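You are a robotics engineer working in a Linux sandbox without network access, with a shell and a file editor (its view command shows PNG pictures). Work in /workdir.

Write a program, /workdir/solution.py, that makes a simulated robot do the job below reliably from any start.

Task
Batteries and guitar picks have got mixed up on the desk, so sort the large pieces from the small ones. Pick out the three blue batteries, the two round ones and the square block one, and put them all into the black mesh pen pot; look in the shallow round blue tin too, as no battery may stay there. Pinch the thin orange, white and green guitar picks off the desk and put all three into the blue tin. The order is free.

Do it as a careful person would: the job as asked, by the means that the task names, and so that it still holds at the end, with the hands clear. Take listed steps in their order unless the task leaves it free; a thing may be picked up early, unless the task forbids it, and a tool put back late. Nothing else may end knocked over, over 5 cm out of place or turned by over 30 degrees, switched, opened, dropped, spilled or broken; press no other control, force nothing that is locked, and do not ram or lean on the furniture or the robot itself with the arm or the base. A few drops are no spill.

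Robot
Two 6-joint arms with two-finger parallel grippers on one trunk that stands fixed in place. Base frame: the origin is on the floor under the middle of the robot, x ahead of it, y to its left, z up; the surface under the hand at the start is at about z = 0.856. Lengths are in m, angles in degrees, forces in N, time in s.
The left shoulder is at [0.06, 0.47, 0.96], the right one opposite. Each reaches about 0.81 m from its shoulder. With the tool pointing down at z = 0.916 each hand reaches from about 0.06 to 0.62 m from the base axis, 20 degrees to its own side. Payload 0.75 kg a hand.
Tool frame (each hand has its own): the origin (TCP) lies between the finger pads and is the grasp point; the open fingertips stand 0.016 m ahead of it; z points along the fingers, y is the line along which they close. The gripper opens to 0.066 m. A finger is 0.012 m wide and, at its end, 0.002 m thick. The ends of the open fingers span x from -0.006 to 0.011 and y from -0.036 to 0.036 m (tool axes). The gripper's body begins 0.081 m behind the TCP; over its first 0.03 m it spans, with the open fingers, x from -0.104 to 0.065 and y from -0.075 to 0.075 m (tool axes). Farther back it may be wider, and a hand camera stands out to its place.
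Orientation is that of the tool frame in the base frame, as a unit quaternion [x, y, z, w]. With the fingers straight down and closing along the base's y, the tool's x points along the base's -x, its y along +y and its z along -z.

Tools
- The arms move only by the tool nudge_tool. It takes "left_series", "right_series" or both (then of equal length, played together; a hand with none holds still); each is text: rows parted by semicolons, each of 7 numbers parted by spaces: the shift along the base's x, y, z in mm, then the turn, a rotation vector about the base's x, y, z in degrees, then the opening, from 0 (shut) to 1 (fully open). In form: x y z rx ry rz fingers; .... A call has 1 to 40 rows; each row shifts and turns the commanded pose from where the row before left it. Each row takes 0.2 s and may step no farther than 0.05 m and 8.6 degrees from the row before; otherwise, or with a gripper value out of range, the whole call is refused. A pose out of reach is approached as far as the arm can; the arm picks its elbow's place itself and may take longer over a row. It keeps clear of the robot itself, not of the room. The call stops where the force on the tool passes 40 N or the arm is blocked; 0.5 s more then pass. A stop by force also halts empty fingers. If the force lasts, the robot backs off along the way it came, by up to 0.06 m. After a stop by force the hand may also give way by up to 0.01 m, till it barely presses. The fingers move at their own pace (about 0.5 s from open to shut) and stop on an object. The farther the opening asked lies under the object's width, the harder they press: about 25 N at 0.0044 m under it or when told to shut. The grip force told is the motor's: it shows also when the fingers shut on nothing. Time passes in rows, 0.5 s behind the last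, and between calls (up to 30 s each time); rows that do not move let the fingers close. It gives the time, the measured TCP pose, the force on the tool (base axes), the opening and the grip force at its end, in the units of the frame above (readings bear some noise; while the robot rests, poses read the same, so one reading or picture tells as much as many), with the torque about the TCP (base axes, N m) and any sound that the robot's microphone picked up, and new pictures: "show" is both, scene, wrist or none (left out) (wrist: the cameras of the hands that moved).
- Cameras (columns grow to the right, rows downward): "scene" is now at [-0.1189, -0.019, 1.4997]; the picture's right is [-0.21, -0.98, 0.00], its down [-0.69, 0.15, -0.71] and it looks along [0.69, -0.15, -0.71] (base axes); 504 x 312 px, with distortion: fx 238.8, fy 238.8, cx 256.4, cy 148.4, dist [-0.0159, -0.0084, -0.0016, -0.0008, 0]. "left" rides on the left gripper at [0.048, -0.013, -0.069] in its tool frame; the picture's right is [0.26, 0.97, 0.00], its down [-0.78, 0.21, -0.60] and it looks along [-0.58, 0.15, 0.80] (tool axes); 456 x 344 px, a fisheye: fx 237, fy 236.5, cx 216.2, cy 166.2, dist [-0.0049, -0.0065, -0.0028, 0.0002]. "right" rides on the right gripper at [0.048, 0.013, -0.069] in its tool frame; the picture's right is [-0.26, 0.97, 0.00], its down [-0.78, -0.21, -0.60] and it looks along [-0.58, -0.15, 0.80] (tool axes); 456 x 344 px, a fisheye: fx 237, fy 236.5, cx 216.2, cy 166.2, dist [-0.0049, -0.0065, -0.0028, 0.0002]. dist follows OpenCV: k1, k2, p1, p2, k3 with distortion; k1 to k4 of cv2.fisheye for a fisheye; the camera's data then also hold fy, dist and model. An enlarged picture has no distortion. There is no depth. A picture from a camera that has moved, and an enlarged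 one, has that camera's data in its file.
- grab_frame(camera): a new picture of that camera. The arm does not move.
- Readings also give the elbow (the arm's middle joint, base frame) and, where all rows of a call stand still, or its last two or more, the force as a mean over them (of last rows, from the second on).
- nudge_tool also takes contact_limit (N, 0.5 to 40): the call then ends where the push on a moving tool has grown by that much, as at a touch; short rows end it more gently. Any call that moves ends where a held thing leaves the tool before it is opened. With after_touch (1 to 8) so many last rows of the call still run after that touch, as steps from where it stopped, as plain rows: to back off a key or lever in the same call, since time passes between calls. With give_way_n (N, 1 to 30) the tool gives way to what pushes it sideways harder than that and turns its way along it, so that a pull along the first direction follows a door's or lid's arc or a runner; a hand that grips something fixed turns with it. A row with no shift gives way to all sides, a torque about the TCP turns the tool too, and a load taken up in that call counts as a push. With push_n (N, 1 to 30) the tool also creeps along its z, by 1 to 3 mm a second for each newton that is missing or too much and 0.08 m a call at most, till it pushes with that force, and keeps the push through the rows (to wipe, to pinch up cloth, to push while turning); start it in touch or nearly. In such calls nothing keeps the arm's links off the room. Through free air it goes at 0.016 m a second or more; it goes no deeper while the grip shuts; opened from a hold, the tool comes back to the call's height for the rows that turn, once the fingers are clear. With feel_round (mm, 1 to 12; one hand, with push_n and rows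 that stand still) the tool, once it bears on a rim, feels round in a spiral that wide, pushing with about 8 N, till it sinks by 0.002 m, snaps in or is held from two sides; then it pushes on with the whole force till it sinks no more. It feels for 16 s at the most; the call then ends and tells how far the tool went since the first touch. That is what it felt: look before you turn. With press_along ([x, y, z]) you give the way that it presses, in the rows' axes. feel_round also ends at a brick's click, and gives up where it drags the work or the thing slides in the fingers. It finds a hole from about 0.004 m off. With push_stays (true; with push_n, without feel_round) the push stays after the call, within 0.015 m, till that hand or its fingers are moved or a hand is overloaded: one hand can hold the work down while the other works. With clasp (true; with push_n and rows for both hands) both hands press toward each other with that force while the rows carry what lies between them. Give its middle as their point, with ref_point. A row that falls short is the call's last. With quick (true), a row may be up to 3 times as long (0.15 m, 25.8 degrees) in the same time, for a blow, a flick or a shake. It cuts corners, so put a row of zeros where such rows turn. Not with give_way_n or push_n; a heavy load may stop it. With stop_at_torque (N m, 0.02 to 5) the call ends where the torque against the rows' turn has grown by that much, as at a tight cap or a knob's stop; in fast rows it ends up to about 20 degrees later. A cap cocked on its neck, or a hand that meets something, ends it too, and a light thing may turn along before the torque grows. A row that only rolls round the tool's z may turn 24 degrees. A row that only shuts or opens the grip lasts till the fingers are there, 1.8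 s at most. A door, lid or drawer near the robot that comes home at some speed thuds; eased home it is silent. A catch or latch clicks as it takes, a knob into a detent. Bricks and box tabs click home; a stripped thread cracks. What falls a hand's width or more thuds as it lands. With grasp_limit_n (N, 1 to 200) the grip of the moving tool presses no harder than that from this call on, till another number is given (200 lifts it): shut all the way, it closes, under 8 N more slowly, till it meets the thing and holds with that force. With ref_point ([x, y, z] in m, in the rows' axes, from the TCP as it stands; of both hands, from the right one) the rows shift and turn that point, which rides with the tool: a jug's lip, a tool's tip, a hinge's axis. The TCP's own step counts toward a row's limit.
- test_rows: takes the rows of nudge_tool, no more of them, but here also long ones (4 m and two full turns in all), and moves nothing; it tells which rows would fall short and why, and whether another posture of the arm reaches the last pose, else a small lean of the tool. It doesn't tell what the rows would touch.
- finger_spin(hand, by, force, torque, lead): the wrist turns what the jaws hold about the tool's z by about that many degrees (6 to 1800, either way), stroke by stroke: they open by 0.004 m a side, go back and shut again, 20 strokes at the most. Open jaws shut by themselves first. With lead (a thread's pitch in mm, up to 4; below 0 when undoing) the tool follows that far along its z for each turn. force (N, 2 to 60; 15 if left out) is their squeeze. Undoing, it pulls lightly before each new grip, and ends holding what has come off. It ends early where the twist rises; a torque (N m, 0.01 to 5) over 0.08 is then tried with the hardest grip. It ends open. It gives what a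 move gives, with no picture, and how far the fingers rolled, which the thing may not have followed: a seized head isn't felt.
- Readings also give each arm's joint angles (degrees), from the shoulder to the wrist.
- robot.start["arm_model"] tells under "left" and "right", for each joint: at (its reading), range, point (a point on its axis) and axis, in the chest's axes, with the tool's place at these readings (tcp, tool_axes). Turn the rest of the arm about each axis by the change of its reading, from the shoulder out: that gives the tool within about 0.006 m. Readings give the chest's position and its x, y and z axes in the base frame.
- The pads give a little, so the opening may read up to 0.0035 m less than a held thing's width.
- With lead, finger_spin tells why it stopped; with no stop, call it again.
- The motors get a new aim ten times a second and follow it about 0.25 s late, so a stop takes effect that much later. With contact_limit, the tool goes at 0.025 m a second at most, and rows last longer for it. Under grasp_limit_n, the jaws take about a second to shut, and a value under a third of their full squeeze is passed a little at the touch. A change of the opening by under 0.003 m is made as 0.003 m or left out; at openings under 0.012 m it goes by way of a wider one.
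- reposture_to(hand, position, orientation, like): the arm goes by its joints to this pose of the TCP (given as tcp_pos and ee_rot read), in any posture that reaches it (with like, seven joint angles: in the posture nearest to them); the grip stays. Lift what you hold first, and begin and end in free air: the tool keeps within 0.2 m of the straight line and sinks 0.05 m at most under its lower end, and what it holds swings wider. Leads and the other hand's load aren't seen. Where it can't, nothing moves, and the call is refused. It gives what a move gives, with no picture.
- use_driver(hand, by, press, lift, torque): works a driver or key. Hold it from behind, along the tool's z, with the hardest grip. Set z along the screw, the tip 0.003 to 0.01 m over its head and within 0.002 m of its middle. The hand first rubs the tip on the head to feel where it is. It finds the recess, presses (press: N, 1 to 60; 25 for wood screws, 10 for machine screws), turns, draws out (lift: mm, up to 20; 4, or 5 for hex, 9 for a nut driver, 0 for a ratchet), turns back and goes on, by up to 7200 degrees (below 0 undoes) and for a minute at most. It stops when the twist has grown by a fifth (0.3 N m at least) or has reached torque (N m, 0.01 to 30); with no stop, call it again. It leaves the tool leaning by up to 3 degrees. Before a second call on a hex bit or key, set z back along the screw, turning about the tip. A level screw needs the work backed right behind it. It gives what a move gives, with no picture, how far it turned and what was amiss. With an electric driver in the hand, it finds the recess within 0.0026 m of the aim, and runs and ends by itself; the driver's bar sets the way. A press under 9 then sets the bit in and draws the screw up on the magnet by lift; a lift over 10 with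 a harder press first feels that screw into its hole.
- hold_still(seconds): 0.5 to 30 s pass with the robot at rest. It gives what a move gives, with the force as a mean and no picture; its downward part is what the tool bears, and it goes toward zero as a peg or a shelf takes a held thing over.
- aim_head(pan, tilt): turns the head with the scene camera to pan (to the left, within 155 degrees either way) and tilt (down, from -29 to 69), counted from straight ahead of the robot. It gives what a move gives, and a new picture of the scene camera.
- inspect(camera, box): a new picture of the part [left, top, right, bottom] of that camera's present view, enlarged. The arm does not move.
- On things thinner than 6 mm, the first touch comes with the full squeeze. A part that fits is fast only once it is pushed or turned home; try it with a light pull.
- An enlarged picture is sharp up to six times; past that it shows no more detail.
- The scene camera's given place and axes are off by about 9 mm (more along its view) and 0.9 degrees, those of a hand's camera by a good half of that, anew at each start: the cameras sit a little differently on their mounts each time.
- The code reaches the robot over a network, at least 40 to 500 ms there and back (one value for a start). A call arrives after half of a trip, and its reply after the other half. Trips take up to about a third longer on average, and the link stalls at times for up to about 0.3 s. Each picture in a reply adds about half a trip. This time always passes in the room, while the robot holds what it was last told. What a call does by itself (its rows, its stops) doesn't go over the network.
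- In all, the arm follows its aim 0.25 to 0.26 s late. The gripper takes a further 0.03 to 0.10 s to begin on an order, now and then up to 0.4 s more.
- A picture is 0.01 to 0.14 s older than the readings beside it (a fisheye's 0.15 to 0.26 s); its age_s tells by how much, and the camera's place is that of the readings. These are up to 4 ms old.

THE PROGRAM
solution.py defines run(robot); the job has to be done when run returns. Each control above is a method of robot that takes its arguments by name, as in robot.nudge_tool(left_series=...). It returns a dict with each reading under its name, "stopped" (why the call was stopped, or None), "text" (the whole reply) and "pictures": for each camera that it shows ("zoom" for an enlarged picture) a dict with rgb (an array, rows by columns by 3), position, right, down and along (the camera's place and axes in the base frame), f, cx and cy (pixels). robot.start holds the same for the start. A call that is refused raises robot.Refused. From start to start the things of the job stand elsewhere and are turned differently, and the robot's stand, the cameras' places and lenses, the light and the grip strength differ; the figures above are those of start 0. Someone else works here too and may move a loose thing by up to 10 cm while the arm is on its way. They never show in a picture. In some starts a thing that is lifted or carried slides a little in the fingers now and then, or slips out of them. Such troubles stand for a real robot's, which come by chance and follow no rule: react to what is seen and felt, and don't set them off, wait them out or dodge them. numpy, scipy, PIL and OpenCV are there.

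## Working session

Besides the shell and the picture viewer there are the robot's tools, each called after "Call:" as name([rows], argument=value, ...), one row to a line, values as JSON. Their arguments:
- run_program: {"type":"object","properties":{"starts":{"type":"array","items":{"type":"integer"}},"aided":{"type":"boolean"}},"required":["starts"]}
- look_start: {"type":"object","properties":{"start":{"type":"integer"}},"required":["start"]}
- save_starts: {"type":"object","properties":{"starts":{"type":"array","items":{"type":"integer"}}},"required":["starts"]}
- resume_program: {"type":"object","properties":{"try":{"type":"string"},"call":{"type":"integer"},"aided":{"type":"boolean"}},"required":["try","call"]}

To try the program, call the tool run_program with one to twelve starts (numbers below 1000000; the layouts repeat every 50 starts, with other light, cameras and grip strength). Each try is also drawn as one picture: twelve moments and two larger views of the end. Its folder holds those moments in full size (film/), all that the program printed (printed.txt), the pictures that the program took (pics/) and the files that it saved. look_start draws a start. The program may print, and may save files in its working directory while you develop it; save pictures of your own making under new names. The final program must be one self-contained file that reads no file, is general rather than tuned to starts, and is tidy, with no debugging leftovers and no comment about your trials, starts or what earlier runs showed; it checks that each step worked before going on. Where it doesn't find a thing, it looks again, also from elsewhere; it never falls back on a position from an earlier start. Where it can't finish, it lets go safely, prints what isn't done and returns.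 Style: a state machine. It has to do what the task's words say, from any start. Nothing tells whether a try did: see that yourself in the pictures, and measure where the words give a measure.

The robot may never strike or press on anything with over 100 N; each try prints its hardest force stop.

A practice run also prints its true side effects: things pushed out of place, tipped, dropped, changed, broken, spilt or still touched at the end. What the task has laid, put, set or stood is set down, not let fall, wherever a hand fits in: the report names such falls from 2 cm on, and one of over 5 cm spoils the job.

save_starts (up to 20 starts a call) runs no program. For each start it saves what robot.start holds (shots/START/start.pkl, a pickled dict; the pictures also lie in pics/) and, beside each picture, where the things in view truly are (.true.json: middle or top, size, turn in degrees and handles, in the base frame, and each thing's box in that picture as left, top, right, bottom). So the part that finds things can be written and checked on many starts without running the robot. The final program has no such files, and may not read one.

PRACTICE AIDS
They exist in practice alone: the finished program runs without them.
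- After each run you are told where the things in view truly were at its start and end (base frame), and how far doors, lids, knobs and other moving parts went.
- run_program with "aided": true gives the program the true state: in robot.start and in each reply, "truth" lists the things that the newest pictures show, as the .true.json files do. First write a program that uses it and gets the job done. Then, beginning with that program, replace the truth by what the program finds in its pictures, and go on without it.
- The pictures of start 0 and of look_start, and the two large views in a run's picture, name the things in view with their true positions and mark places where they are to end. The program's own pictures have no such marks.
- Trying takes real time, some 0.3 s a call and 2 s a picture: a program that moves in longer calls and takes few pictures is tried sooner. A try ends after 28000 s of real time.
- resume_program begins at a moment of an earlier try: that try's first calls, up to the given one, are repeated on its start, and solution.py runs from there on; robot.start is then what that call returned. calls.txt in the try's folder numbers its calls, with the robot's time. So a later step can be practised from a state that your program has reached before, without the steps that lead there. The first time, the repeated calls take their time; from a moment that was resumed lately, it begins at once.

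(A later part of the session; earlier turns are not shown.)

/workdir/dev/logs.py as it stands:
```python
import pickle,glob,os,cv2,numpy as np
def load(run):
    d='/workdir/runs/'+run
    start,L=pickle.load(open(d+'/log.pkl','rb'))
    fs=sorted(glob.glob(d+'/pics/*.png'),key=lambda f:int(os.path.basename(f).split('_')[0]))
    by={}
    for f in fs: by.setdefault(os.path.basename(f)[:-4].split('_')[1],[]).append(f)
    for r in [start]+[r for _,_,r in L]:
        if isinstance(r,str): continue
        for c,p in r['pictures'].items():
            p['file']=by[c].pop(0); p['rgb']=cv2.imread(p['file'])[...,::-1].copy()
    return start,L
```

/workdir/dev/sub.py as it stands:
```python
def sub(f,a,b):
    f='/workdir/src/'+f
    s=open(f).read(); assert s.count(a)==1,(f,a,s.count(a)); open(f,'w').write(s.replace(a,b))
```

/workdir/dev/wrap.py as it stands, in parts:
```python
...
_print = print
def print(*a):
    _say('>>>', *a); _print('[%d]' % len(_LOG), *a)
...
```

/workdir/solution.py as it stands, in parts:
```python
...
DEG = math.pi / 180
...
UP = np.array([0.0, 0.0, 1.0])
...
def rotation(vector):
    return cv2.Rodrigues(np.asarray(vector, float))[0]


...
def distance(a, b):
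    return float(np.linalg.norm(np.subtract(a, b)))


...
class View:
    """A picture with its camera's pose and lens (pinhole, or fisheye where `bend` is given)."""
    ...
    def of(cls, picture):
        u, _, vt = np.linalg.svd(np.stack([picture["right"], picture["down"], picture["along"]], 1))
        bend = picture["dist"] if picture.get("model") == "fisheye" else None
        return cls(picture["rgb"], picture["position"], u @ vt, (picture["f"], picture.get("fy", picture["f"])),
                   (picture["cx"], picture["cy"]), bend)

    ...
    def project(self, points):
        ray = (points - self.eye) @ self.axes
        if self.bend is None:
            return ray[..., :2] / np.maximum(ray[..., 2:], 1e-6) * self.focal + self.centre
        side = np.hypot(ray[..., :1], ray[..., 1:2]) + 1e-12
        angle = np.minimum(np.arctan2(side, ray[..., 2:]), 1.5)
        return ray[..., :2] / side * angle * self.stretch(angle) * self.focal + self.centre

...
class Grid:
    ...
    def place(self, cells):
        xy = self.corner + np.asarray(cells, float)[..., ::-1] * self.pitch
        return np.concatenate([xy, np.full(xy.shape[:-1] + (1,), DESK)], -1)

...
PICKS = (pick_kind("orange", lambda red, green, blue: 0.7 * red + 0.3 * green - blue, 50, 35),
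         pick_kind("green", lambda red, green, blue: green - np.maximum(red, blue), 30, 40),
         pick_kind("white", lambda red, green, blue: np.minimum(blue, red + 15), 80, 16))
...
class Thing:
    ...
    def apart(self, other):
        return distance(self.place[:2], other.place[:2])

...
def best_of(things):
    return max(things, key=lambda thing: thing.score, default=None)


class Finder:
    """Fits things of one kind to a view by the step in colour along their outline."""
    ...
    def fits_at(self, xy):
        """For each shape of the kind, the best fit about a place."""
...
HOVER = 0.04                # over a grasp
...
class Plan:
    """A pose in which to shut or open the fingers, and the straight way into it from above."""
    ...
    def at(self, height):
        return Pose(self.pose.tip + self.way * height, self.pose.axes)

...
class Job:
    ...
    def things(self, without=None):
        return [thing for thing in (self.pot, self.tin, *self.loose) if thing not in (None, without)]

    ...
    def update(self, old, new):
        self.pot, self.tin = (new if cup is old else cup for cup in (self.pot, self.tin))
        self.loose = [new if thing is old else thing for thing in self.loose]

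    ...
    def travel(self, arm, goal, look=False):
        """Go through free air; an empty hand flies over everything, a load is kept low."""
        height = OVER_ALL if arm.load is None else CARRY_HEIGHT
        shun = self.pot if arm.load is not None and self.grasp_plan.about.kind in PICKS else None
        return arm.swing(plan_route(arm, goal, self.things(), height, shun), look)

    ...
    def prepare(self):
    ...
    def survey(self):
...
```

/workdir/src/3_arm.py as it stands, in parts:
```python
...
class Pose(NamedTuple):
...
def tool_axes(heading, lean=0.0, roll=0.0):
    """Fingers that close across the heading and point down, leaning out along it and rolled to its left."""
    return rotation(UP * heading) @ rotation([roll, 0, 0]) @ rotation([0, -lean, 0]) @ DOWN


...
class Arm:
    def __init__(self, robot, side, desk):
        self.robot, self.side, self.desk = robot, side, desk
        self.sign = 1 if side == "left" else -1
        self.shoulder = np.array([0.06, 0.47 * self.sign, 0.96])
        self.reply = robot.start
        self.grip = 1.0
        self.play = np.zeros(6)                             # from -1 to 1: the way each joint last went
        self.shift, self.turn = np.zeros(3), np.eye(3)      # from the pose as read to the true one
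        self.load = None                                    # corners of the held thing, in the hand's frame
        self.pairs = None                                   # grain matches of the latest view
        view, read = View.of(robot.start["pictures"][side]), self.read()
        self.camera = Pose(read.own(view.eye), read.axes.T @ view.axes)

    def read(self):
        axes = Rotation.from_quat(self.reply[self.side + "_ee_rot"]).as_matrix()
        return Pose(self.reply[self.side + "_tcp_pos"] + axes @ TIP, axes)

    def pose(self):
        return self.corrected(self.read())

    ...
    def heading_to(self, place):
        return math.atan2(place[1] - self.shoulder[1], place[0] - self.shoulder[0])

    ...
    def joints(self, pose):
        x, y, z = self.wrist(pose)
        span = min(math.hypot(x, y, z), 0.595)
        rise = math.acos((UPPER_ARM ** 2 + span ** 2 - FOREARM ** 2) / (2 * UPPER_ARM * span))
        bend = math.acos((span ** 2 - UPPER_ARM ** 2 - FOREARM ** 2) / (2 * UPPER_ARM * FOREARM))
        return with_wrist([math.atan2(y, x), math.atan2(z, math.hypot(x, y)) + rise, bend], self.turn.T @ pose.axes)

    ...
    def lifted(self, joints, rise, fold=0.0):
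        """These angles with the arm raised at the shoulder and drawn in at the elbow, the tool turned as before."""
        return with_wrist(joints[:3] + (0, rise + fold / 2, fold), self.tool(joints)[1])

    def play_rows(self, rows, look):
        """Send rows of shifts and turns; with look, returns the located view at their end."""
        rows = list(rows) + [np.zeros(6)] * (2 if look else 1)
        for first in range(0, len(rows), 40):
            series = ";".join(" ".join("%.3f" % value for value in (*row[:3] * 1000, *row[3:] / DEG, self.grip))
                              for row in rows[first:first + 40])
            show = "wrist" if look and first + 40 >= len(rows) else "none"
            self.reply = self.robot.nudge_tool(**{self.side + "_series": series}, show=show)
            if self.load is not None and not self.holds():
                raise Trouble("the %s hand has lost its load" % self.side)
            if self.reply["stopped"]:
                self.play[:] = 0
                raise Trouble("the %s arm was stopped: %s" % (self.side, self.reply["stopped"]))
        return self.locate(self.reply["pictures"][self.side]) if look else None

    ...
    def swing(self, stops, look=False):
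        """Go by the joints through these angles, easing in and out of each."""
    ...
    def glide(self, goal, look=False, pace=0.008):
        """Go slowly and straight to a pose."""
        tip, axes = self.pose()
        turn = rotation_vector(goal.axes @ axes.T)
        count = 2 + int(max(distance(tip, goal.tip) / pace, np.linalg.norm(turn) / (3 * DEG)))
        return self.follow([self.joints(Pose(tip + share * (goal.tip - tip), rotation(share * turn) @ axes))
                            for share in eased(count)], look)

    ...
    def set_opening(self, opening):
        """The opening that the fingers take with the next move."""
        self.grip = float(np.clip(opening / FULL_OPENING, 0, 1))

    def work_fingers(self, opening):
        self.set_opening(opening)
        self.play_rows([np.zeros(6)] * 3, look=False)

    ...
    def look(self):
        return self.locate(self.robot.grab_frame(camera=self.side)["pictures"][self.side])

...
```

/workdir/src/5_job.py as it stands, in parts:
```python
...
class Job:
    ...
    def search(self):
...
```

Call:
run_program(starts=[1,2,3,4], aided=true)

```text
start 1: the program ran to its end; ended at 612 s after 359 calls; force stops 1, the hardest at 40 N; side effects: pick orange on the floor; pick orange was dropped, not set down; picture: runs/012_start1/film.png
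truly, at the start (base frame, m): aa battery middle [0.43, -0.05, 0.867], turned -90.0 degrees; pen pot middle [0.545, -0.05, 0.905], turned -90.0 degrees; aa battery middle [0.429, -0.379, 0.863], turned 18.0 degrees; block battery middle [0.475, 0.125, 0.88], turned -77.0 degrees; guitar pick middle [0.529, 0.03, 0.857], turned -91.0 degrees; pick tin middle [0.43, -0.05, 0.867], turned -90.0 degrees; guitar pick middle [0.401, -0.254, 0.857], turned -105.0 degrees; guitar pick middle [0.515, -0.124, 0.857], turned 59.0 degrees; Space key middle [0.587, 0.51, 0.873], slid to -0.0 (shut 0.0, open 0.003); right Alt key middle [0.589, 0.44, 0.873], slid to -0.0 (shut 0.0, open 0.003); Sys key middle [0.589, 0.416, 0.873], slid to -0.0 (shut 0.0, open 0.003); Menu key middle [0.59, 0.393, 0.873], slid to -0.0 (shut 0.0, open 0.003); M key middle [0.607, 0.475, 0.873], slid to -0.0 (shut 0.0, open 0.003); N key middle [0.606, 0.494, 0.873], slid to -0.0 (shut 0.0, open 0.003); comma key middle [0.607, 0.457, 0.873], slid to -0.0 (shut 0.0, open 0.003); B key middle [0.606, 0.513, 0.873], slid to -0.0 (shut 0.0, open 0.003)
truly, at the end (base frame, m): aa battery middle [0.567, -0.05, 0.886], turned 9.0 degrees; pen pot middle [0.545, -0.05, 0.905], turned -90.0 degrees; aa battery middle [0.533, -0.046, 0.867], turned 90.0 degrees; block battery middle [0.475, 0.125, 0.88], turned -77.0 degrees; guitar pick middle [0.083, 0.49, 0.001], turned 89.0 degrees; pick tin middle [0.43, -0.05, 0.867], turned -90.0 degrees; guitar pick middle [0.492, -0.191, 0.857], turned 82.0 degrees; guitar pick middle [0.551, -0.117, 0.857], turned 65.0 degrees; Space key middle [0.587, 0.51, 0.873], slid to -0.0 (shut 0.0, open 0.003); right Alt key middle [0.589, 0.44, 0.873], slid to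 -0.0 (shut 0.0, open 0.003); Sys key middle [0.589, 0.416, 0.873], slid to -0.0 (shut 0.0, open 0.003); Alt key middle [0.585, 0.581, 0.873], slid to -0.0 (shut 0.0, open 0.003); N key middle [0.606, 0.494, 0.873], slid to -0.0 (shut 0.0, open 0.003); B key middle [0.606, 0.513, 0.873], slid to -0.0 (shut 0.0, open 0.003); M key middle [0.607, 0.475, 0.873], slid to -0.0 (shut 0.0, open 0.003); V key middle [0.605, 0.532, 0.873], slid to -0.0 (shut 0.0, open 0.003)
truly, parts that move: Space key slides from 0 (shut) to 3 (open) mm: -0 at the start, -0 to -0 on the way, -0 at the end; right Alt key slides from 0 (shut) to 3 (open) mm: -0 at the start, -0 to -0 on the way, -0 at the end; Sys key slides from 0 (shut) to 3 (open) mm: -0 at the start, -0 to -0 on the way, -0 at the end; Menu key slides from 0 (shut) to 3 (open) mm: -0 at the start, -0 to -0 on the way, -0 at the end; M key slides from 0 (shut) to 3 (open) mm: -0 at the start, -0 to -0 on the way, -0 at the end; N key slides from 0 (shut) to 3 (open) mm: -0 at the start, -0 to -0 on the way, -0 at the end; comma key slides from 0 (shut) to 3 (open) mm: -0 at the start, -0 to -0 on the way, -0 at the end; B key slides from 0 (shut) to 3 (open) mm: -0 at the start, -0 to -0 on the way, -0 at the end
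[137] The white pick was not caught.
[152] Trouble: the right arm was stopped: stopped in row 1 (right hand): the force on the tool passed its limit at 40 N (the readings are from after the stop); the commanded pose is now the measured one.
[168] Trouble: the right hand has lost its load.
[184] The white pick was not caught.
[200] Trouble: the right hand has lost its load.
[217] Trouble: the right hand has lost its load.
[233] The green pick was not caught.
[249] The green pick was not caught.
[265] The green pick was not caught.
[281] The green pick was not caught.
[297] The green pick was not caught.
[313] Trouble: the right hand has lost its load.
[341] Trouble: the left hand has lost its load.
[359] Not done: 1 block battery not seen to go into the pen pot.
[359] Not done: 1 orange pick not seen to go into the tin.
[359] Not done: 1 green pick not seen to go into the tin.
[359] Not done: 1 white pick not seen to go into the tin.
pr su ch SEARCH + + ch ap gr su ch ap gr su ch ap gr su ch ap gr su ch ap gr su ch ap gr su ch ap gr su ch ap re su ch ap re su ch ap gr su ch ap re su ch ap gr re su ch ap gr su ch ap gr su ch ap gr su ch ap gr su ch ap gr su ch ap re su ch ap gr su ch ap re su ch SEARCH ch SEARCH ch SEARCH ch SEARCH ch SEARCH ch SEARCH ch SEARCH ch SEARCH ch fi t=612 cpu=63

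start 2: the program ran to its end; ended at 574 s after 332 calls; force stops 2, the hardest at 40 N; side effects: none; picture: runs/012_start2/film.png
truly, at the start (base frame, m): aa battery middle [0.43, 0.0, 0.867], turned -90.0 degrees; pen pot middle [0.545, 0.0, 0.905], turned -90.0 degrees; aa battery middle [0.421, -0.296, 0.863], turned 91.0 degrees; block battery middle [0.504, 0.184, 0.88], turned -82.0 degrees; guitar pick middle [0.419, 0.186, 0.857], turned -4.0 degrees; pick tin middle [0.43, 0.0, 0.867], turned -90.0 degrees; guitar pick middle [0.339, -0.05, 0.857], turned -147.0 degrees; guitar pick middle [0.475, -0.085, 0.857], turned -32.0 degrees; desk down button middle [0.296, -0.135, 0.819], slid to -0.0 (shut 0.0, open 0.002); desk up button middle [0.296, -0.118, 0.819], slid to -0.0 (shut 0.0, open 0.002); desk 2 button middle [0.296, -0.101, 0.819], slid to -0.0 (shut 0.0, open 0.002); left click button middle [0.621, 0.097, 0.876], slid to -0.0 (shut 0.0, open 0.001); right click button middle [0.626, 0.061, 0.876], slid to -0.0 (shut 0.0, open 0.001); number pad comma key middle [0.594, 0.274, 0.873], slid to -0.0 (shut 0.0, open 0.003)
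truly, at the end (base frame, m): aa battery middle [0.55, 0.013, 0.867], turned -7.0 degrees; pen pot middle [0.546, 0.001, 0.905], turned -89.0 degrees; aa battery middle [0.544, -0.01, 0.867], turned -5.0 degrees; block battery middle [0.552, 0.0, 0.883], turned -151.0 degrees; guitar pick middle [0.44, -0.019, 0.863], turned 8.0 degrees; pick tin middle [0.43, 0.0, 0.867], turned -90.0 degrees; guitar pick middle [0.433, 0.003, 0.861], turned -168.0 degrees; guitar pick middle [0.439, -0.015, 0.861], turned -128.0 degrees; right Alt key middle [0.589, 0.489, 0.873], slid to -0.0 (shut 0.0, open 0.003); Sys key middle [0.589, 0.466, 0.873], slid to -0.0 (shut 0.0, open 0.003); Menu key middle [0.59, 0.442, 0.873], slid to -0.0 (shut 0.0, open 0.003); Space key middle [0.587, 0.56, 0.873], slid to -0.0 (shut 0.0, open 0.003); right Shift key middle [0.609, 0.434, 0.873], slid to -0.0 (shut 0.0, open 0.003); Enter key middle [0.628, 0.429, 0.873], slid to -0.0 (shut 0.0, open 0.003); number pad 0 key middle [0.593, 0.321, 0.873], slid to -0.0 (shut 0.0, open 0.003); computer keyboard middle [0.633, 0.478, 0.863], turned -89.0 degrees
truly, parts that move: desk down button slides from 0 (shut) to 2 (open) mm: -0 at the start, -0 to -0 on the way, -0 at the end; desk up button slides from 0 (shut) to 2 (open) mm: -0 at the start, -0 to -0 on the way, -0 at the end; desk 2 button slides from 0 (shut) to 2 (open) mm: -0 at the start, -0 to -0 on the way, -0 at the end; left click button slides from 0 (shut) to 1 (open) mm: -0 at the start, -0 to -0 on the way, -0 at the end; right click button slides from 0 (shut) to 1 (open) mm: -0 at the start, -0 to -0 on the way, -0 at the end; number pad comma key slides from 0 (shut) to 3 (open) mm: -0 at the start, -0 to -0 on the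 way, -0 at the end; right Alt key slides from 0 (shut) to 3 (open) mm: -0 at the start, -0 to -0 on the way, -0 at the end; Sys key slides from 0 (shut) to 3 (open) mm: -0 at the start, -0 to -0 on the way, -0 at the end
[52] Trouble: the pen pot has moved.
[174] The white pick was not caught.
[190] The white pick was not caught.
[206] The white pick was not caught.
[221] Trouble: the right arm was stopped: stopped in row 2 (right hand): the force on the tool passed its limit at 40 N (the readings are from after the stop); the commanded pose is now the measured one.
[237] The green pick was not caught.
[253] The green pick was not caught.
[270] Trouble: the right hand has lost its load.
[285] Trouble: the left arm was stopped: stopped in row 5 (left hand): the force on the tool passed its limit at 40 N (the readings are from after the stop); the commanded pose is now the measured one.
[332] The batteries are in the pen pot and the picks are in the tin.
pr su + ca se su + + + ch ap gr su ch ap gr su ch ap gr su ch ap re su ch ap gr su ch ap gr su ch ap gr re su ch ap re su + + ch su ch fi t=572 cpu=51

start 3: the program ran to its end; ended at 900 s after 382 calls; force stops 1, the hardest at 40 N; side effects: pick orange on the floor; pick orange was dropped, not set down; picture: runs/012_start3/film.png
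truly, at the start (base frame, m): aa battery middle [0.43, 0.0, 0.867], turned -90.0 degrees; pen pot middle [0.545, 0.0, 0.905], turned -90.0 degrees; aa battery middle [0.392, -0.221, 0.863], turned 97.0 degrees; block battery middle [0.458, 0.204, 0.88], turned 165.0 degrees; guitar pick middle [0.335, 0.117, 0.857], turned 155.0 degrees; pick tin middle [0.43, 0.0, 0.867], turned -90.0 degrees; guitar pick middle [0.379, -0.116, 0.857], turned -114.0 degrees; guitar pick middle [0.477, -0.246, 0.857], turned -132.0 degrees; left click button middle [0.621, 0.097, 0.876], slid to -0.0 (shut 0.0, open 0.001); right click button middle [0.626, 0.061, 0.876], slid to -0.0 (shut 0.0, open 0.001)
truly, at the end (base frame, m): aa battery middle [0.542, -0.019, 0.867], turned -14.0 degrees; pen pot middle [0.546, 0.0, 0.905], turned -90.0 degrees; aa battery middle [0.534, 0.015, 0.867], turned 38.0 degrees; block battery middle [0.546, -0.006, 0.88], turned 112.0 degrees; pick tin middle [0.431, 0.006, 0.867], turned -90.0 degrees; guitar pick middle [0.36, -0.092, 0.857], turned -60.0 degrees; guitar pick middle [0.467, -0.056, 0.857], turned 89.0 degrees; Sys key middle [0.589, 0.466, 0.873], slid to -0.0 (shut 0.0, open 0.003); Menu key middle [0.59, 0.443, 0.873], slid to -0.0 (shut 0.0, open 0.003); right Alt key middle [0.589, 0.49, 0.873], slid to -0.0 (shut 0.0, open 0.003); right Ctrl key middle [0.591, 0.419, 0.873], slid to -0.0 (shut 0.0, open 0.003); Left key middle [0.591, 0.392, 0.873], slid to -0.0 (shut 0.0, open 0.003); Down key middle [0.592, 0.374, 0.873], slid to -0.0 (shut 0.0, open 0.003); slash key middle [0.608, 0.469, 0.873], slid to -0.0 (shut 0.0, open 0.003); dot key middle [0.608, 0.488, 0.873], slid to -0.0 (shut 0.0, open 0.003); right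 Shift key middle [0.609, 0.434, 0.873], slid to -0.0 (shut 0.0, open 0.003)
truly, parts that move: left click button slides from 0 (shut) to 1 (open) mm: -0 at the start, -0 to -0 on the way, -0 at the end; right click button slides from 0 (shut) to 1 (open) mm: -0 at the start, -0 to -0 on the way, -0 at the end; number pad comma key slides from 0 (shut) to 3 (open) mm: -0 at the start, -0 to -0 on the way, -0 at the end; right Alt key slides from 0 (shut) to 3 (open) mm: -0 at the start, -0 to -0 on the way, -0 at the end; Sys key slides from 0 (shut) to 3 (open) mm: -0 at the start, -0 to -0 on the way, -0 at the end; Menu key slides from 0 (shut) to 3 (open) mm: -0 at the start, -0 to -0 on the way, -0 at the end; right Ctrl key slides from 0 (shut) to 3 (open) mm: -0 at the start, -0 to -0 on the way, -0 at the end; Space key slides from 0 (shut) to 3 (open) mm: -0 at the start, -0 to -0 on the way, -0 at the end
[90] The white pick was not caught.
[106] The white pick was not caught.
[122] The orange pick was not caught.
[138] Trouble: the left hand has lost its load.
[154] The orange pick was not caught.
[179] The green pick was not caught.
[195] The green pick was not caught.
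[212] Trouble: the right hand has lost its load.
[238] Trouble: the right hand has lost its load.
[264] Trouble: the right hand has lost its load.
[289] Trouble: the right hand has lost its load.
[315] Trouble: the right hand has lost its load.
[342] Trouble: the right arm was stopped: stopped in row 1 (right hand): the force on the tool passed its limit at 40 N (the readings are from after the stop); the commanded pose is now the measured one.
[358] Trouble: the right hand has lost its load.
[374] The green pick was not caught.
[382] Not done: 1 orange pick not seen to go into the tin.
[382] Not done: 1 green pick not seen to go into the tin.
[382] Not done: 1 white pick not seen to go into the tin.
pr su + + + ch ap gr su ch ap gr su ch ap gr su ch ap re su ch ap gr su ch SEARCH ch SEARCH ch SEARCH ch SEARCH ch SEARCH ch SEARCH ch SEARCH ch SEARCH ch ap gr su ch ap gr su ch ap gr re su ch SEARCH ch SEARCH ch SEARCH ch SEARCH ch SEARCH ch SEARCH ch SEARCH ch SEARCH ch ap gr re su ch SEARCH ch SEARCH ch SEARCH ch SEARCH ch SEARCH ch SEARCH ch SEARCH ch SEARCH ch ap gr re su ch SEARCH ch SEARCH ch SEARCH ch SEARCH ch SEARCH ch SEARCH ch SEARCH ch SEARCH ch ap re su ch SEARCH ch SEARCH ch SEARCH ch SEARCH ch SEARCH ch SEARCH ch SEARCH ch SEARCH ch ap gr re su ch SEARCH ch SEARCH ch SEARCH ch SEARCH ch SEARCH ch SEARCH ch SEARCH ch SEARCH ch ap re su ch ap re su ch ap gr su ch fi t=897 cpu=77

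start 4: the program ran to its end; ended at 702 s after 405 calls; force stops 7, the hardest at 46 N; side effects: none; picture: runs/012_start4/film.png
truly, at the start (base frame, m): aa battery middle [0.43, -0.05, 0.867], turned -90.0 degrees; pen pot middle [0.495, 0.071, 0.905], turned -79.0 degrees; aa battery middle [0.443, -0.276, 0.863], turned -47.0 degrees; block battery middle [0.591, 0.119, 0.88], turned 74.0 degrees; guitar pick middle [0.457, 0.18, 0.857], turned 112.0 degrees; pick tin middle [0.43, -0.05, 0.867], turned -90.0 degrees; guitar pick middle [0.347, -0.232, 0.857], turned -12.0 degrees; guitar pick middle [0.532, -0.125, 0.857], turned 160.0 degrees; patch cable plug middle [0.613, -0.12, 0.862], turned 180.0 degrees; patch cable plug middle [0.613, -0.075, 0.862], turned -180.0 degrees; left click button middle [0.621, 0.047, 0.876], slid to -0.0 (shut 0.0, open 0.001); number pad comma key middle [0.594, 0.224, 0.873], slid to -0.0 (shut 0.0, open 0.003); right click button middle [0.626, 0.011, 0.876], slid to -0.0 (shut 0.0, open 0.001); number pad dot key middle [0.594, 0.243, 0.873], slid to -0.0 (shut 0.0, open 0.003); number pad Ent key middle [0.613, 0.224, 0.873], slid to -0.0 (shut 0.0, open 0.003)
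truly, at the end (base frame, m): aa battery middle [0.506, 0.057, 0.867], turned -156.0 degrees; pen pot middle [0.499, 0.075, 0.905], turned -80.0 degrees; aa battery middle [0.499, 0.094, 0.867], turned 179.0 degrees; block battery middle [0.494, 0.07, 0.876], turned 104.0 degrees; guitar pick middle [0.43, 0.251, 0.857], turned 159.0 degrees; pick tin middle [0.43, -0.05, 0.867], turned -90.0 degrees; guitar pick middle [0.347, -0.232, 0.857], turned -12.0 degrees; guitar pick middle [0.499, -0.161, 0.857], turned 89.0 degrees; right Alt key middle [0.589, 0.44, 0.873], slid to -0.0 (shut 0.0, open 0.003); Space key middle [0.587, 0.51, 0.873], slid to -0.0 (shut 0.0, open 0.003); Sys key middle [0.589, 0.416, 0.873], slid to -0.0 (shut 0.0, open 0.003); Menu key middle [0.59, 0.393, 0.873], slid to -0.0 (shut 0.0, open 0.003); N key middle [0.606, 0.494, 0.873], slid to -0.0 (shut 0.0, open 0.003); right Ctrl key middle [0.591, 0.369, 0.873], slid to -0.0 (shut 0.0, open 0.003); B key middle [0.606, 0.513, 0.873], slid to -0.0 (shut 0.0, open 0.003); Alt key middle [0.585, 0.581, 0.873], slid to -0.0 (shut 0.0, open 0.003)
truly, parts that move: left click button slides from 0 (shut) to 1 (open) mm: -0 at the start, -0 to -0 on the way, -0 at the end; number pad comma key slides from 0 (shut) to 3 (open) mm: -0 at the start, -0 to -0 on the way, -0 at the end; right click button slides from 0 (shut) to 1 (open) mm: -0 at the start, -0 to -0 on the way, -0 at the end; number pad dot key slides from 0 (shut) to 3 (open) mm: -0 at the start, -0 to -0 on the way, -0 at the end; number pad Ent key slides from 0 (shut) to 3 (open) mm: -0 at the start, -0 to -0 on the way, -0 at the end; Space key slides from 0 (shut) to 3 (open) mm: -0 at the start, -0 to -0 on the way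, -0 at the end; right Alt key slides from 0 (shut) to 3 (open) mm: -0 at the start, -0 to -0 on the way, -0 at the end; Sys key slides from 0 (shut) to 3 (open) mm: -0 at the start, -0 to -0 on the way, -0 at the end
[110] Trouble: the right arm was stopped: stopped in row 5 (right hand): the force on the tool passed its limit at 40 N (the readings are from after the stop); the commanded pose is now the measured one.
[127] Trouble: the right arm was stopped: stopped in row 4 (right hand): the force on the tool passed its limit at 40 N (the readings are from after the stop); the commanded pose is now the measured one.
[144] The white pick was not caught.
[161] Trouble: the right arm was stopped: stopped in row 2 (right hand): the force on the tool passed its limit at 40 N (the readings are from after the stop); the commanded pose is now the measured one.
[177] Trouble: the right arm was stopped: stopped in row 5 (right hand): the force on the tool passed its limit at 46 N (the readings are from after the stop); the commanded pose is now the measured one.
[193] Trouble: the right arm was stopped: stopped in row 4 (right hand): the force on the tool passed its limit at 40 N (the readings are from after the stop); the commanded pose is now the measured one.
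[210] The orange pick was not caught.
[227] The orange pick was not caught.
[243] The orange pick was not caught.
[260] The green pick was not caught.
[277] The green pick was not caught.
[294] The green pick was not caught.
[311] The green pick was not caught.
[328] The green pick was not caught.
[346] Trouble: the right arm was stopped: stopped in row 1 (right hand): the force on the tool passed its limit at 40 N (the readings are from after the stop); the commanded pose is now the measured one.
[362] The orange pick was not caught.
[379] The orange pick was not caught.
[396] Trouble: the left arm was stopped: stopped in row 1 (left hand): the force on the tool passed its limit at 40 N (the readings are from after the stop); the commanded pose is now the measured one.
[397] Trouble: the left arm was stopped: stopped in row 4 (left hand): the held thing left the tool; the commanded pose is now the measured one.
[405] Not done: 1 orange pick not seen to go into the tin.
[405] Not done: 1 green pick not seen to go into the tin.
[405] Not done: 1 white pick not seen to go into the tin.
pr su + + + ch ap re su ch ap re su ch ap gr su ch ap re su ch ap re su ch ap re su ch ap gr su ch ap gr su ch ap gr su ch ap gr su ch ap gr su ch ap gr su ch ap gr su ch ap gr su ch ap re su ch ap gr su ch ap gr su ch ap re su ch fi t=701 cpu=70
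```

```bash
cd /workdir; cat > dev/picks.py <<'E'
import sys,re
for run in sys.argv[1:]:
    L=open('/workdir/runs/%s/trace.txt'%run).read().split('\n')
    print('#####',run)
    on=False
    for i,l in enumerate(L):
        if '== GRASP' in l:
            on=any(k in L[i-1] for k in ('white','green','orang'))
            if on: print(L[i-1][:110]); n=0
        elif '== SURVEY' in l or '== CHOOSE' in l: on=False
        elif on:
            m=re.search(r'glide tip \[ *(\S+) +(\S+) +(\S+) *\]',l)
            if m and float(m[3])<5: print(re.sub(r' +',' ',l)[:130])
            elif 'fingers' in l or '>>>' in l or '==' in l: print(l[:70])
E
python dev/picks.py 012_start1 012_start2
```

```text
##### 012_start1
[131]     white0(405.0,-270.0,166;1.00) right c0.0 lean5 roll0 st423 z0 op36
[135] r glide tip [ 409.4 -270.8 -0.7] err [-0.3 -0.6 1.9] rot [-0.1 -0.4 -0.3] F [-2.9 -1.4 9.7] w 36.8
[136]   fingers 0.0 -> 0.0
[137]   fingers 36.5 -> 35.7
[137] >>> The white pick was not caught.
[147]     white0(396.0,-283.3,152;1.00) right c0.9 lean0 roll0 st419 z0 op40
[151] r glide tip [ 396.4 -284.4 -1.2] err [ 0.6 -0.9 2.8] rot [-0.1 -0.4 -0.3] F [-2.7 -2.6 14.4] w 38.9
[152] >>> Trouble: the right arm was stopped: stopped in row 1 (right 
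[152] == RECOVER t=258
[162]     white0(395.3,-284.0,148;1.00) right c1.0 lean5 roll0 st416 z0 op40
[166] r glide tip [ 392.9 -280.8 -0.8] err [-0. -1.4 2.8] rot [ 0.2 -0.3 -0.4] F [-4. -3.2 11. ] w 40.0
[167]   fingers 0.0 -> 24.6
[168] >>> Trouble: the right hand has lost its load.
[168] == RECOVER t=284
[178]     white0(391.8,-282.8,149;1.00) right c1.0 lean5 roll0 st414 z0 op40
[182] r glide tip [ 388.5 -278.8 -0.8] err [-0.8 -0.5 2.8] rot [-0.3 0.2 -0.1] F [-1.6 -2.4 13.7] w 39.1
[183]   fingers 0.0 -> 0.0
[184]   fingers 40.0 -> 39.4
[184] >>> The white pick was not caught.
[194]     white0(401.3,-299.3,113;1.00) right c1.5 lean5 roll0 st404 z0 op43
[198] r glide tip [ 405.9 -297.1 -0.8] err [ 0.2 -0. 3.7] rot [ 0.3 -0.2 -0.3] F [ 0.5 -1.1 13.8] w 42.9
[199]   fingers 0.0 -> 28.4
[200] >>> Trouble: the right hand has lost its load.
[200] == RECOVER t=334
[210]     white0(393.3,-286.8,114;1.00) right c1.5 lean5 roll0 st404 z0 op43
[214] r glide tip [ 398. -284.2 -0.7] err [-0.3 0.8 3.8] rot [ 0.3 -0.2 -0.2] F [ 1.8 0.6 15. ] w 42.9
[215]   fingers 0.0 -> 28.4
[216] == CARRY t=357
[217] >>> Trouble: the right hand has lost its load.
[217] == RECOVER t=360
[227]     green0(514.0,-139.2,332;0.97) right c1.7 lean15 roll0 st546 z1 op43
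[231] r glide tip [ 516.4 -136.3 -0.1] err [ 0.3 -1.6 1.6] rot [-0.3 -0.1 0.1] F [5.6 2.1 9.2] w 43.2
[232]   fingers 0.0 -> 0.0
[233]   fingers 43.0 -> 43.2
[233] >>> The green pick was not caught.
[243]     green0(504.8,-129.7,330;0.98) right c1.4 lean30 roll0 st514 z2 op36
[247] r glide tip [ 509.8 -129.5 1.9] err [1. 0.4 3.4] rot [ 0.1 -0.7 0. ] F [-12.5 -14.3 4.9] w 36.0
[248]   fingers 0.0 -> 0.0
[249]   fingers 36.5 -> 36.0
[249] >>> The green pick was not caught.
[259]     green0(515.0,-129.0,317;0.97) right c2.8 lean30 roll0 st553 z2 op40
[263] r glide tip [ 514.4 -128.2 0.4] err [ 0.1 -1.6 2.9] rot [ 0.3 -0.1 -0.5] F [4.8 1.4 9.4] w 40.3
[264]   fingers 0.0 -> 3.2
[265]   fingers 40.0 -> 39.7
[265] >>> The green pick was not caught.
[275]     green0(506.8,-124.7,308;0.97) right c3.4 lean20 roll0 st524 z2 op43
[279] r glide tip [ 510.8 -122.4 0.3] err [ 0.2 -0.4 3.6] rot [ 0.2 0. -0.1] F [ 6.3 5.3 14.3] w 42.9
[280]   fingers 0.0 -> 0.0
[281]   fingers 43.0 -> 42.6
[281] >>> The green pick was not caught.
[291]     green0(525.2,-128.7,314;0.97) right c5.1 lean20 roll0 st538 z2 op43
[295] r glide tip [ 528.6 -125.6 0.8] err [0.2 0.4 4.1] rot [ 1.2 -0.3 -0.1] F [ 6.7 5.4 11.3] w 42.9
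[296]   fingers 0.0 -> 0.0
[297]   fingers 43.0 -> 42.6
[297] >>> The green pick was not caught.
[307]     green0(530.7,-124.7,329;0.97) right c6.6 lean25 roll0 st532 z2 op43
[311] r glide tip [ 532.6 -119.9 1.6] err [-0.3 0.8 4.4] rot [ 0.2 -0.1 0. ] F [-3.5 -3.2 9.3] w 43.2
[312]   fingers 0.0 -> 28.4
[313] >>> Trouble: the right hand has lost its load.
[313] == RECOVER t=518
[323]     orang0(534.5,10.7,181;0.86) left c3.7 lean20 roll0 st584 z2 op40
[334]     orang0(534.5,10.7,180;0.87) left c3.7 lean20 roll0 st584 z2 op40
[338] l glide tip [541. 10.3 -0.1] err [0.3 0.3 1.2] rot [ 0.3 -0.2 -0.3] F [-21.2 22.3 0.7] w 40.0
[339] l glide tip [541.3 9.7 -0.4] err [ 0.5 -0.3 2.9] rot [-0.2 0. 0.1] F [ 16.3 -15.1 14.8] w 39.7
[340]   fingers 0.0 -> 24.6
[341] >>> Trouble: the left hand has lost its load.
[341] == RECOVER t=566
##### 012_start2
[168]     white0(344.8,-55.0,126;0.85) left c0.5 lean20 roll0 st546 z2 op36
[172] l glide tip [347.9 -55.6 1.8] err [-0.6 2.1 3.1] rot [0.1 0.2 0.2] F [-8. 14.6 5.7] w 36.4
[173]   fingers 0.0 -> 0.0
[174]   fingers 36.5 -> 35.9
[174] >>> The white pick was not caught.
[184]     white0(353.8,-34.8,125;0.95) right c0.6 lean15 roll0 st513 z1 op40
[188] r glide tip [354.7 -31.5 0.9] err [ 0.9 -1.6 3.6] rot [ 0.2 -0.3 0.5] F [ 0.9 -1.9 13.2] w 40.6
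[189]   fingers 0.0 -> 11.7
[190]   fingers 40.0 -> 39.8
[190] >>> The white pick was not caught.
[200]     white0(365.0,-28.5,120;0.98) right c1.5 lean10 roll0 st536 z1 op43
[204] r glide tip [370. -24.7 -0.2] err [0.8 0.8 3.9] rot [ 0.3 -0.1 -0.1] F [ 0.1 4.9 11.4] w 42.9
[205]   fingers 0.0 -> 0.0
[206]   fingers 43.0 -> 42.4
[206] >>> The white pick was not caught.
[216]     white0(347.3,-43.7,172;0.94) right c1.5 lean5 roll0 st532 z0 op36
[220] r glide tip [352.3 -43.7 -1. ] err [ 0.1 -1.6 3.6] rot [-0.5 0.3 0. ] F [ 0.5 2. 14.3] w 35.4
[221] >>> Trouble: the right arm was stopped: stopped in row 2 (right 
[221] == RECOVER t=376
[231]     green0(479.8,-85.7,239;0.96) right c0.4 lean20 roll0 st545 z2 op36
[235] r glide tip [480.2 -80.4 1.1] err [-0.1 0.1 2.4] rot [ 0.2 0.1 -0.1] F [2.8 2.2 9.5] w 35.9
[236]   fingers 0.0 -> 0.0
[237]   fingers 36.5 -> 34.8
[237] >>> The green pick was not caught.
[247]     green0(485.7,-131.0,120;0.94) right c0.5 lean10 roll0 st550 z1 op40
[251] r glide tip [ 485.3 -124.2 0.1] err [-0.3 1.6 3.2] rot [ 0.3 -0.1 -0.1] F [4.5 4.7 7.6] w 40.0
[252]   fingers 0.0 -> 0.0
[253]   fingers 40.0 -> 39.5
[253] >>> The green pick was not caught.
[263]     green0(499.2,-166.3,131;0.97) right c1.5 lean5 roll0 st548 z0 op43
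[267] r glide tip [ 502.7 -163.6 -0.4] err [ 0. -0.7 4.2] rot [-0.1 -0.2 0.6] F [-0.3 -2.1 10.1] w 42.9
[268]   fingers 0.0 -> 28.6
[269] == CARRY t=457
[270] >>> Trouble: the right hand has lost its load.
[270] == RECOVER t=461
[280]     white0(307.3,-59.0,42;0.98) left c2.0 lean20 roll0 st552 z2 op36
[285] >>> Trouble: the left arm was stopped: stopped in row 5 (left ha
[285] == RECOVER t=488
[295]     white0(308.0,-59.8,45;0.95) left c1.9 lean20 roll0 st550 z2 op36
[299] l glide tip [305.4 -64.8 1.3] err [ 0.9 -0.6 4.6] rot [-0.2 -0.2 0.1] F [ 6.5 -7.9 15.7] w 35.1
[300]   fingers 0.0 -> 21.6
[301] == CARRY t=518
[302] == RELEASE t=522
[307]   fingers 29.6 -> 29.6
[311]     orang0(423.0,183.0,269;0.61) left c0.0 lean5 roll0 st470 z0 op36
[315] l glide tip [424.4 179.2 -0.6] err [-0.3 0.8 1.9] rot [ 0. -0.2 0.1] F [ 1.6 0.5 11.9] w 36.7
[316]   fingers 0.0 -> 21.6
[317] == CARRY t=551
[318] == RELEASE t=555
[323]   fingers 29.6 -> 29.6
```

```bash
cd /workdir && python - <<'E'
import json,glob
t=json.load(open(glob.glob('shots/1/pics/*scene.true.json')[0]))
for x in (t if isinstance(t,list) else t.get('things',t)):
    if 'pick' in x['name'] or 'batt' in x['name'] or 'pot' in x['name']: print(x)
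E
cd runs/012_start2/pics; python - <<'E'
import sys; sys.path.insert(0,'/workdir/dev')
from logs import load
s,L=load('012_start2')
for i in (172,188,204,220,235,251,267,299,315): print(i,L[i-1][2]['pictures'].keys(),[p['file'].split('/')[-1] for p in L[i-1][2]['pictures'].values()])
for i in (173,221,270,285): print(L[i-1][1]); print(L[i-1][2]['text'][:700])
E
```

```text
{'name': 'aa battery', 'centre': [0.43, -0.05, 0.867], 'size': [0.05, 0.014, 0.015], 'yaw': -90.0, 'tilt': 0, 'foot_top_z': [0.86, 0.874], 'box': [243, 129, 259, 134]}
{'name': 'pen pot', 'centre': [0.545, -0.05, 0.905], 'size': [0.08, 0.08, 0.098], 'yaw': -90.0, 'tilt': 0, 'foot_top_z': [0.856, 0.954], 'box': [234, 80, 259, 118]}
{'name': 'aa battery', 'centre': [0.429, -0.379, 0.863], 'size': [0.05, 0.014, 0.015], 'yaw': 18.0, 'tilt': 0, 'foot_top_z': [0.856, 0.87], 'box': [344, 118, 356, 130]}
{'name': 'block battery', 'centre': [0.475, 0.125, 0.88], 'size': [0.026, 0.018, 0.048], 'yaw': -77.0, 'tilt': 0, 'foot_top_z': [0.856, 0.904], 'box': [190, 117, 201, 131]}
{'name': 'guitar pick', 'centre': [0.529, 0.03, 0.857], 'size': [0.026, 0.03, 0.001], 'yaw': -91.0, 'tilt': 0, 'foot_top_z': [0.856, 0.857], 'box': [221, 111, 228, 118]}
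{'name': 'pick tin', 'centre': [0.43, -0.05, 0.867], 'size': [0.08, 0.08, 0.022], 'yaw': -90.0, 'tilt': 0, 'foot_top_z': [0.856, 0.878], 'box': [239, 120, 263, 143]}
{'name': 'guitar pick', 'centre': [0.401, -0.254, 0.857], 'size': [0.026, 0.03, 0.001], 'yaw': -105.0, 'tilt': 0, 'foot_top_z': [0.856, 0.857], 'box': [311, 131, 319, 139]}
{'name': 'guitar pick', 'centre': [0.515, -0.124, 0.857], 'size': [0.026, 0.03, 0.001], 'yaw': 59.0, 'tilt': 0, 'foot_top_z': [0.856, 0.857], 'box': [265, 110, 272, 118]}Traceback (most recent call last):
  File "<stdin>", line 3, in <module>
  File "/workdir/dev/logs.py", line 4, in load
    start,L=pickle.load(open(d+'/log.pkl','rb'))
                        ~~~~^^^^^^^^^^^^^^^^^^^
FileNotFoundError: [Errno 2] No such file or directory: '/workdir/runs/012_start2/log.pkl'
```

```bash
cd /workdir && ls -la runs/012_start2 runs/012_start1 runs/004_start0 runs/007_start0; ls runs/012_start2/pics | wc -l; du -sh runs/012_start*/pics; tail -12 dev/wrap.py
```

```text
runs/004_start0:
total 24224
drwxr-xr-x  4 agent agent     4096 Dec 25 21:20 .
drwxr-xr-x 20 agent agent     4096 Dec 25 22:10 ..
-rw-r--r--  1 agent agent      946 Jan  1  1970 calls.txt
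drwxr-xr-x  2 agent agent     4096 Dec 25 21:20 film
-rw-r--r--  1 agent agent  1787858 Jan  1  1970 film.png
-rw-r--r--  1 agent agent 22978551 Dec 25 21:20 log.pkl
drwxr-xr-x  2 agent agent     4096 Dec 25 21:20 pics
-rw-r--r--  1 agent agent     8063 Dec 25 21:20 printed.txt
-rw-r--r--  1 agent agent     4664 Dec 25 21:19 solution.py

runs/007_start0:
total 26376
drwxr-xr-x  4 agent agent     4096 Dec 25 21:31 .
drwxr-xr-x 20 agent agent     4096 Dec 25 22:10 ..
-rw-r--r--  1 agent agent     1360 Jan  1  1970 calls.txt
drwxr-xr-x  2 agent agent     4096 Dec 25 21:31 film
-rw-r--r--  1 agent agent  1708543 Jan  1  1970 film.png
-rw-r--r--  1 agent agent 25243073 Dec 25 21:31 log.pkl
drwxr-xr-x  2 agent agent     4096 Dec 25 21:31 pics
-rw-r--r--  1 agent agent     9304 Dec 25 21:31 printed.txt
-rw-r--r--  1 agent agent    17411 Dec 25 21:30 solution.py

runs/012_start1:
total 1904
drwxr-xr-x  4 agent agent    4096 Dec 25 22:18 .
drwxr-xr-x 20 agent agent    4096 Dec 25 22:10 ..
-rw-r--r--  1 agent agent    7681 Jan  1  1970 calls.txt
drwxr-xr-x  2 agent agent    4096 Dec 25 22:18 film
-rw-r--r--  1 agent agent 1771592 Jan  1  1970 film.png
drwxr-xr-x  2 agent agent   20480 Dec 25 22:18 pics
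-rw-r--r--  1 agent agent    1309 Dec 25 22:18 printed.txt
-rw-r--r--  1 agent agent   70125 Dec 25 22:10 solution.py
-rw-r--r--  1 agent agent   49975 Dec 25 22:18 trace.txt

runs/012_start2:
total 2016
drwxr-xr-x  4 agent agent    4096 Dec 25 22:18 .
drwxr-xr-x 20 agent agent    4096 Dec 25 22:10 ..
-rw-r--r--  1 agent agent    7080 Jan  1  1970 calls.txt
drwxr-xr-x  2 agent agent    4096 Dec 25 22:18 film
-rw-r--r--  1 agent agent 1900373 Jan  1  1970 film.png
drwxr-xr-x  2 agent agent   20480 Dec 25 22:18 pics
-rw-r--r--  1 agent agent     897 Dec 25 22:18 printed.txt
-rw-r--r--  1 agent agent   70125 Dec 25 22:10 solution.py
-rw-r--r--  1 agent agent   40524 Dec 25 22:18 trace.txt
452
60M	runs/012_start1/pics
52M	runs/012_start2/pics
65M	runs/012_start3/pics
72M	runs/012_start4/pics
def _strip(r):
    return r if isinstance(r, str) else {**r, 'pictures': {c: {k: v for k, v in p.items() if k != 'rgb'} for c, p in r.get('pictures', {}).items()}}
_run = run
def run(robot):
    p = _Proxy(robot); t0 = _time.process_time()
    try: _run(p)
    except Exception:
        _say(_tb.format_exc()); _print(_tb.format_exc()[-600:])
    finally:
        _print(' '.join(_SEQ).replace('ch ap gr ca re', '+'), 't=%.0f cpu=%.0f' % (p.t, _time.process_time() - t0))
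        open('trace.txt', 'w').write('\n'.join(_TXT) + '\n')
        if not getattr(robot, 'replay', 0): pickle.dump((_strip(robot.start), [(n, k, _strip(r)) for n, k, r in _LOG]), open('log.pkl', 'wb'))
```

```bash
cd /workdir && sed -i "s/if not getattr(robot, 'replay', 0):/if type(robot).__name__ != 'Replay':/" dev/wrap.py && python - <<'E'
import sys; sys.path.insert(0,'dev')
from sub import sub
sub('3_arm.py',"        self.grip = 1.0\n","        self.grip, self.squeeze = 1.0, 200\n")
sub('3_arm.py',"""self.robot.nudge_tool(**{self.side + "_series": series}, show=show)""","""self.robot.nudge_tool(**{self.side + "_series": series}, show=show,
                                               grasp_limit_n=self.squeeze)""")
E
cat > dev/bench.py <<'E'

# ===== bench =====
def _find(job, arm, thing):
    view = arm.look()
    F = Finder(view, thing.kind, job.pot, job.tin)
    f = best_of(F.fits_at(thing.place[:2]))
    if f.score < 0.6:
        f = best_of(F.search())
    return f

def _plan(arm, thing, g, lean):
    direction, width, _ = thing.shape.grips[g]
    heading = max((thing.yaw + direction + f * DEG for f in (-90, 90)), key=lambda h: math.cos(h - arm.heading_to(thing.place)))
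    axes = tool_axes(heading, lean * DEG)
    ends = np.array(list(product((-0.005, 0.005), (-width / 2, width / 2), (0,)))) @ axes.T
    tip = thing.place - ends[ends[:, 2] < ends[:, 2].min() + 1e-6].mean(0)
    return Plan(arm, thing, Pose(tip, axes), UP, HOVER, width + 0.012, 0, thing.shape.grips[g])

def _zoom(job, arm):
    v = View.of(job.robot.start['pictures'][arm.side]); v.eye, v.axes = arm.camera
    m = v.project(np.zeros(3))
    job.robot.inspect(camera=arm.side, box=[float(e) for e in (*m - 50, *m + 50)])

def _run(robot):
    job = Job(robot); job.prepare(); job.survey()
    def choose():
        c = [(distance(t.place[:2], a.shoulder[:2]), i, j) for i, t in enumerate(job.loose) if t.kind in PICKS for j, a in enumerate(job.arms)
             if all(t.apart(o) > 0.07 + o.shape.radius for o in job.things(t))]
        _, i, j = min(c); return job.loose[i], job.arms[j]
    thing, arm = choose()
    job.travel(arm, _plan(arm, thing, 0, 5).at(0.06))
    for trial in TRIALS:
        try:
            f = _find(job, arm, thing)
            if f is None or f.apart(thing) > 0.04:
                arm.swing([arm.lifted(arm.joints(arm.pose()), 5 * DEG)]); job.survey(); thing, arm = choose()
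                job.travel(arm, _plan(arm, thing, 0, 5).at(0.06)); f = _find(job, arm, thing)
            job.update(thing, f); thing = f
            _trial(job, arm, thing, *trial)
        except Trouble as t:
            _print(trial, 'trouble', str(t)[:70]); arm.load = None
            arm.set_opening(0.04); arm.swing([arm.lifted(arm.joints(arm.pose()), 5 * DEG)])

def _trial(job, arm, thing, g, lean, squeeze, press):
    plan = _plan(arm, thing, g, lean)
    arm.squeeze = 200; arm.set_opening(plan.opening)
    arm.swing([arm.joints(plan.at(0.03))])
    arm.glide(plan.at(0.008), look=True)
    arm.glide(Pose(plan.pose.tip - UP * press / 1000, plan.pose.axes), pace=0.004)
    p = arm.pose(); F0 = arm.reply[arm.side + '_force'][2]
    arm.squeeze = squeeze; arm.work_fingers(0); w1 = arm.opening; f1 = arm.reply[arm.side + '_gripper_force']
    n = len(_LOG); _zoom(job, arm)
    arm.glide(plan.at(0.025)); w2 = arm.opening; w3 = 0
    if w2 > 0.008:
        for k in range(2):
            try:
                arm.swing([arm.joints(Pose(plan.at(0.045).tip + (0, 0.06 * arm.sign, 0), rotation(UP * 0.4) @ plan.pose.axes)), arm.joints(plan.at(0.025))])
            except Trouble: pass
        w3 = arm.opening
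        arm.glide(plan.at(0.002))
    arm.squeeze = 200; arm.work_fingers(plan.opening); arm.glide(plan.at(0.05))
    _print('[%d] g%d lean%d sq%d pr%.0f: off' % (n, g, lean, squeeze, press), (p.tip - plan.pose.tip) @ plan.pose.axes * 1000, 'Fz %.0f' % F0, 'w %.1f(%.0fN) %.1f %.1f' % (w1 * 1000, f1, w2 * 1000, w3 * 1000), 'OK' if w3 > 0.008 else 'FAIL')
E
cat > dev/mkbench.sh <<'E'
#!/bin/bash
cd /workdir; cat src/[1-5]_*.py dev/wrap.py dev/bench.py ${2:-/dev/null} > solution.py; echo "TRIALS = $1" >> solution.py; python -c "import ast;ast.parse(open('solution.py').read())"
E
chmod +x dev/mkbench.sh; dev/mkbench.sh "[(g,lean,sq,3) for sq in (6,12) for lean in (0,10,25) for g in (0,1)]+[(0,0,200,3),(0,10,200,3)]"
```

```text
(no output)
```

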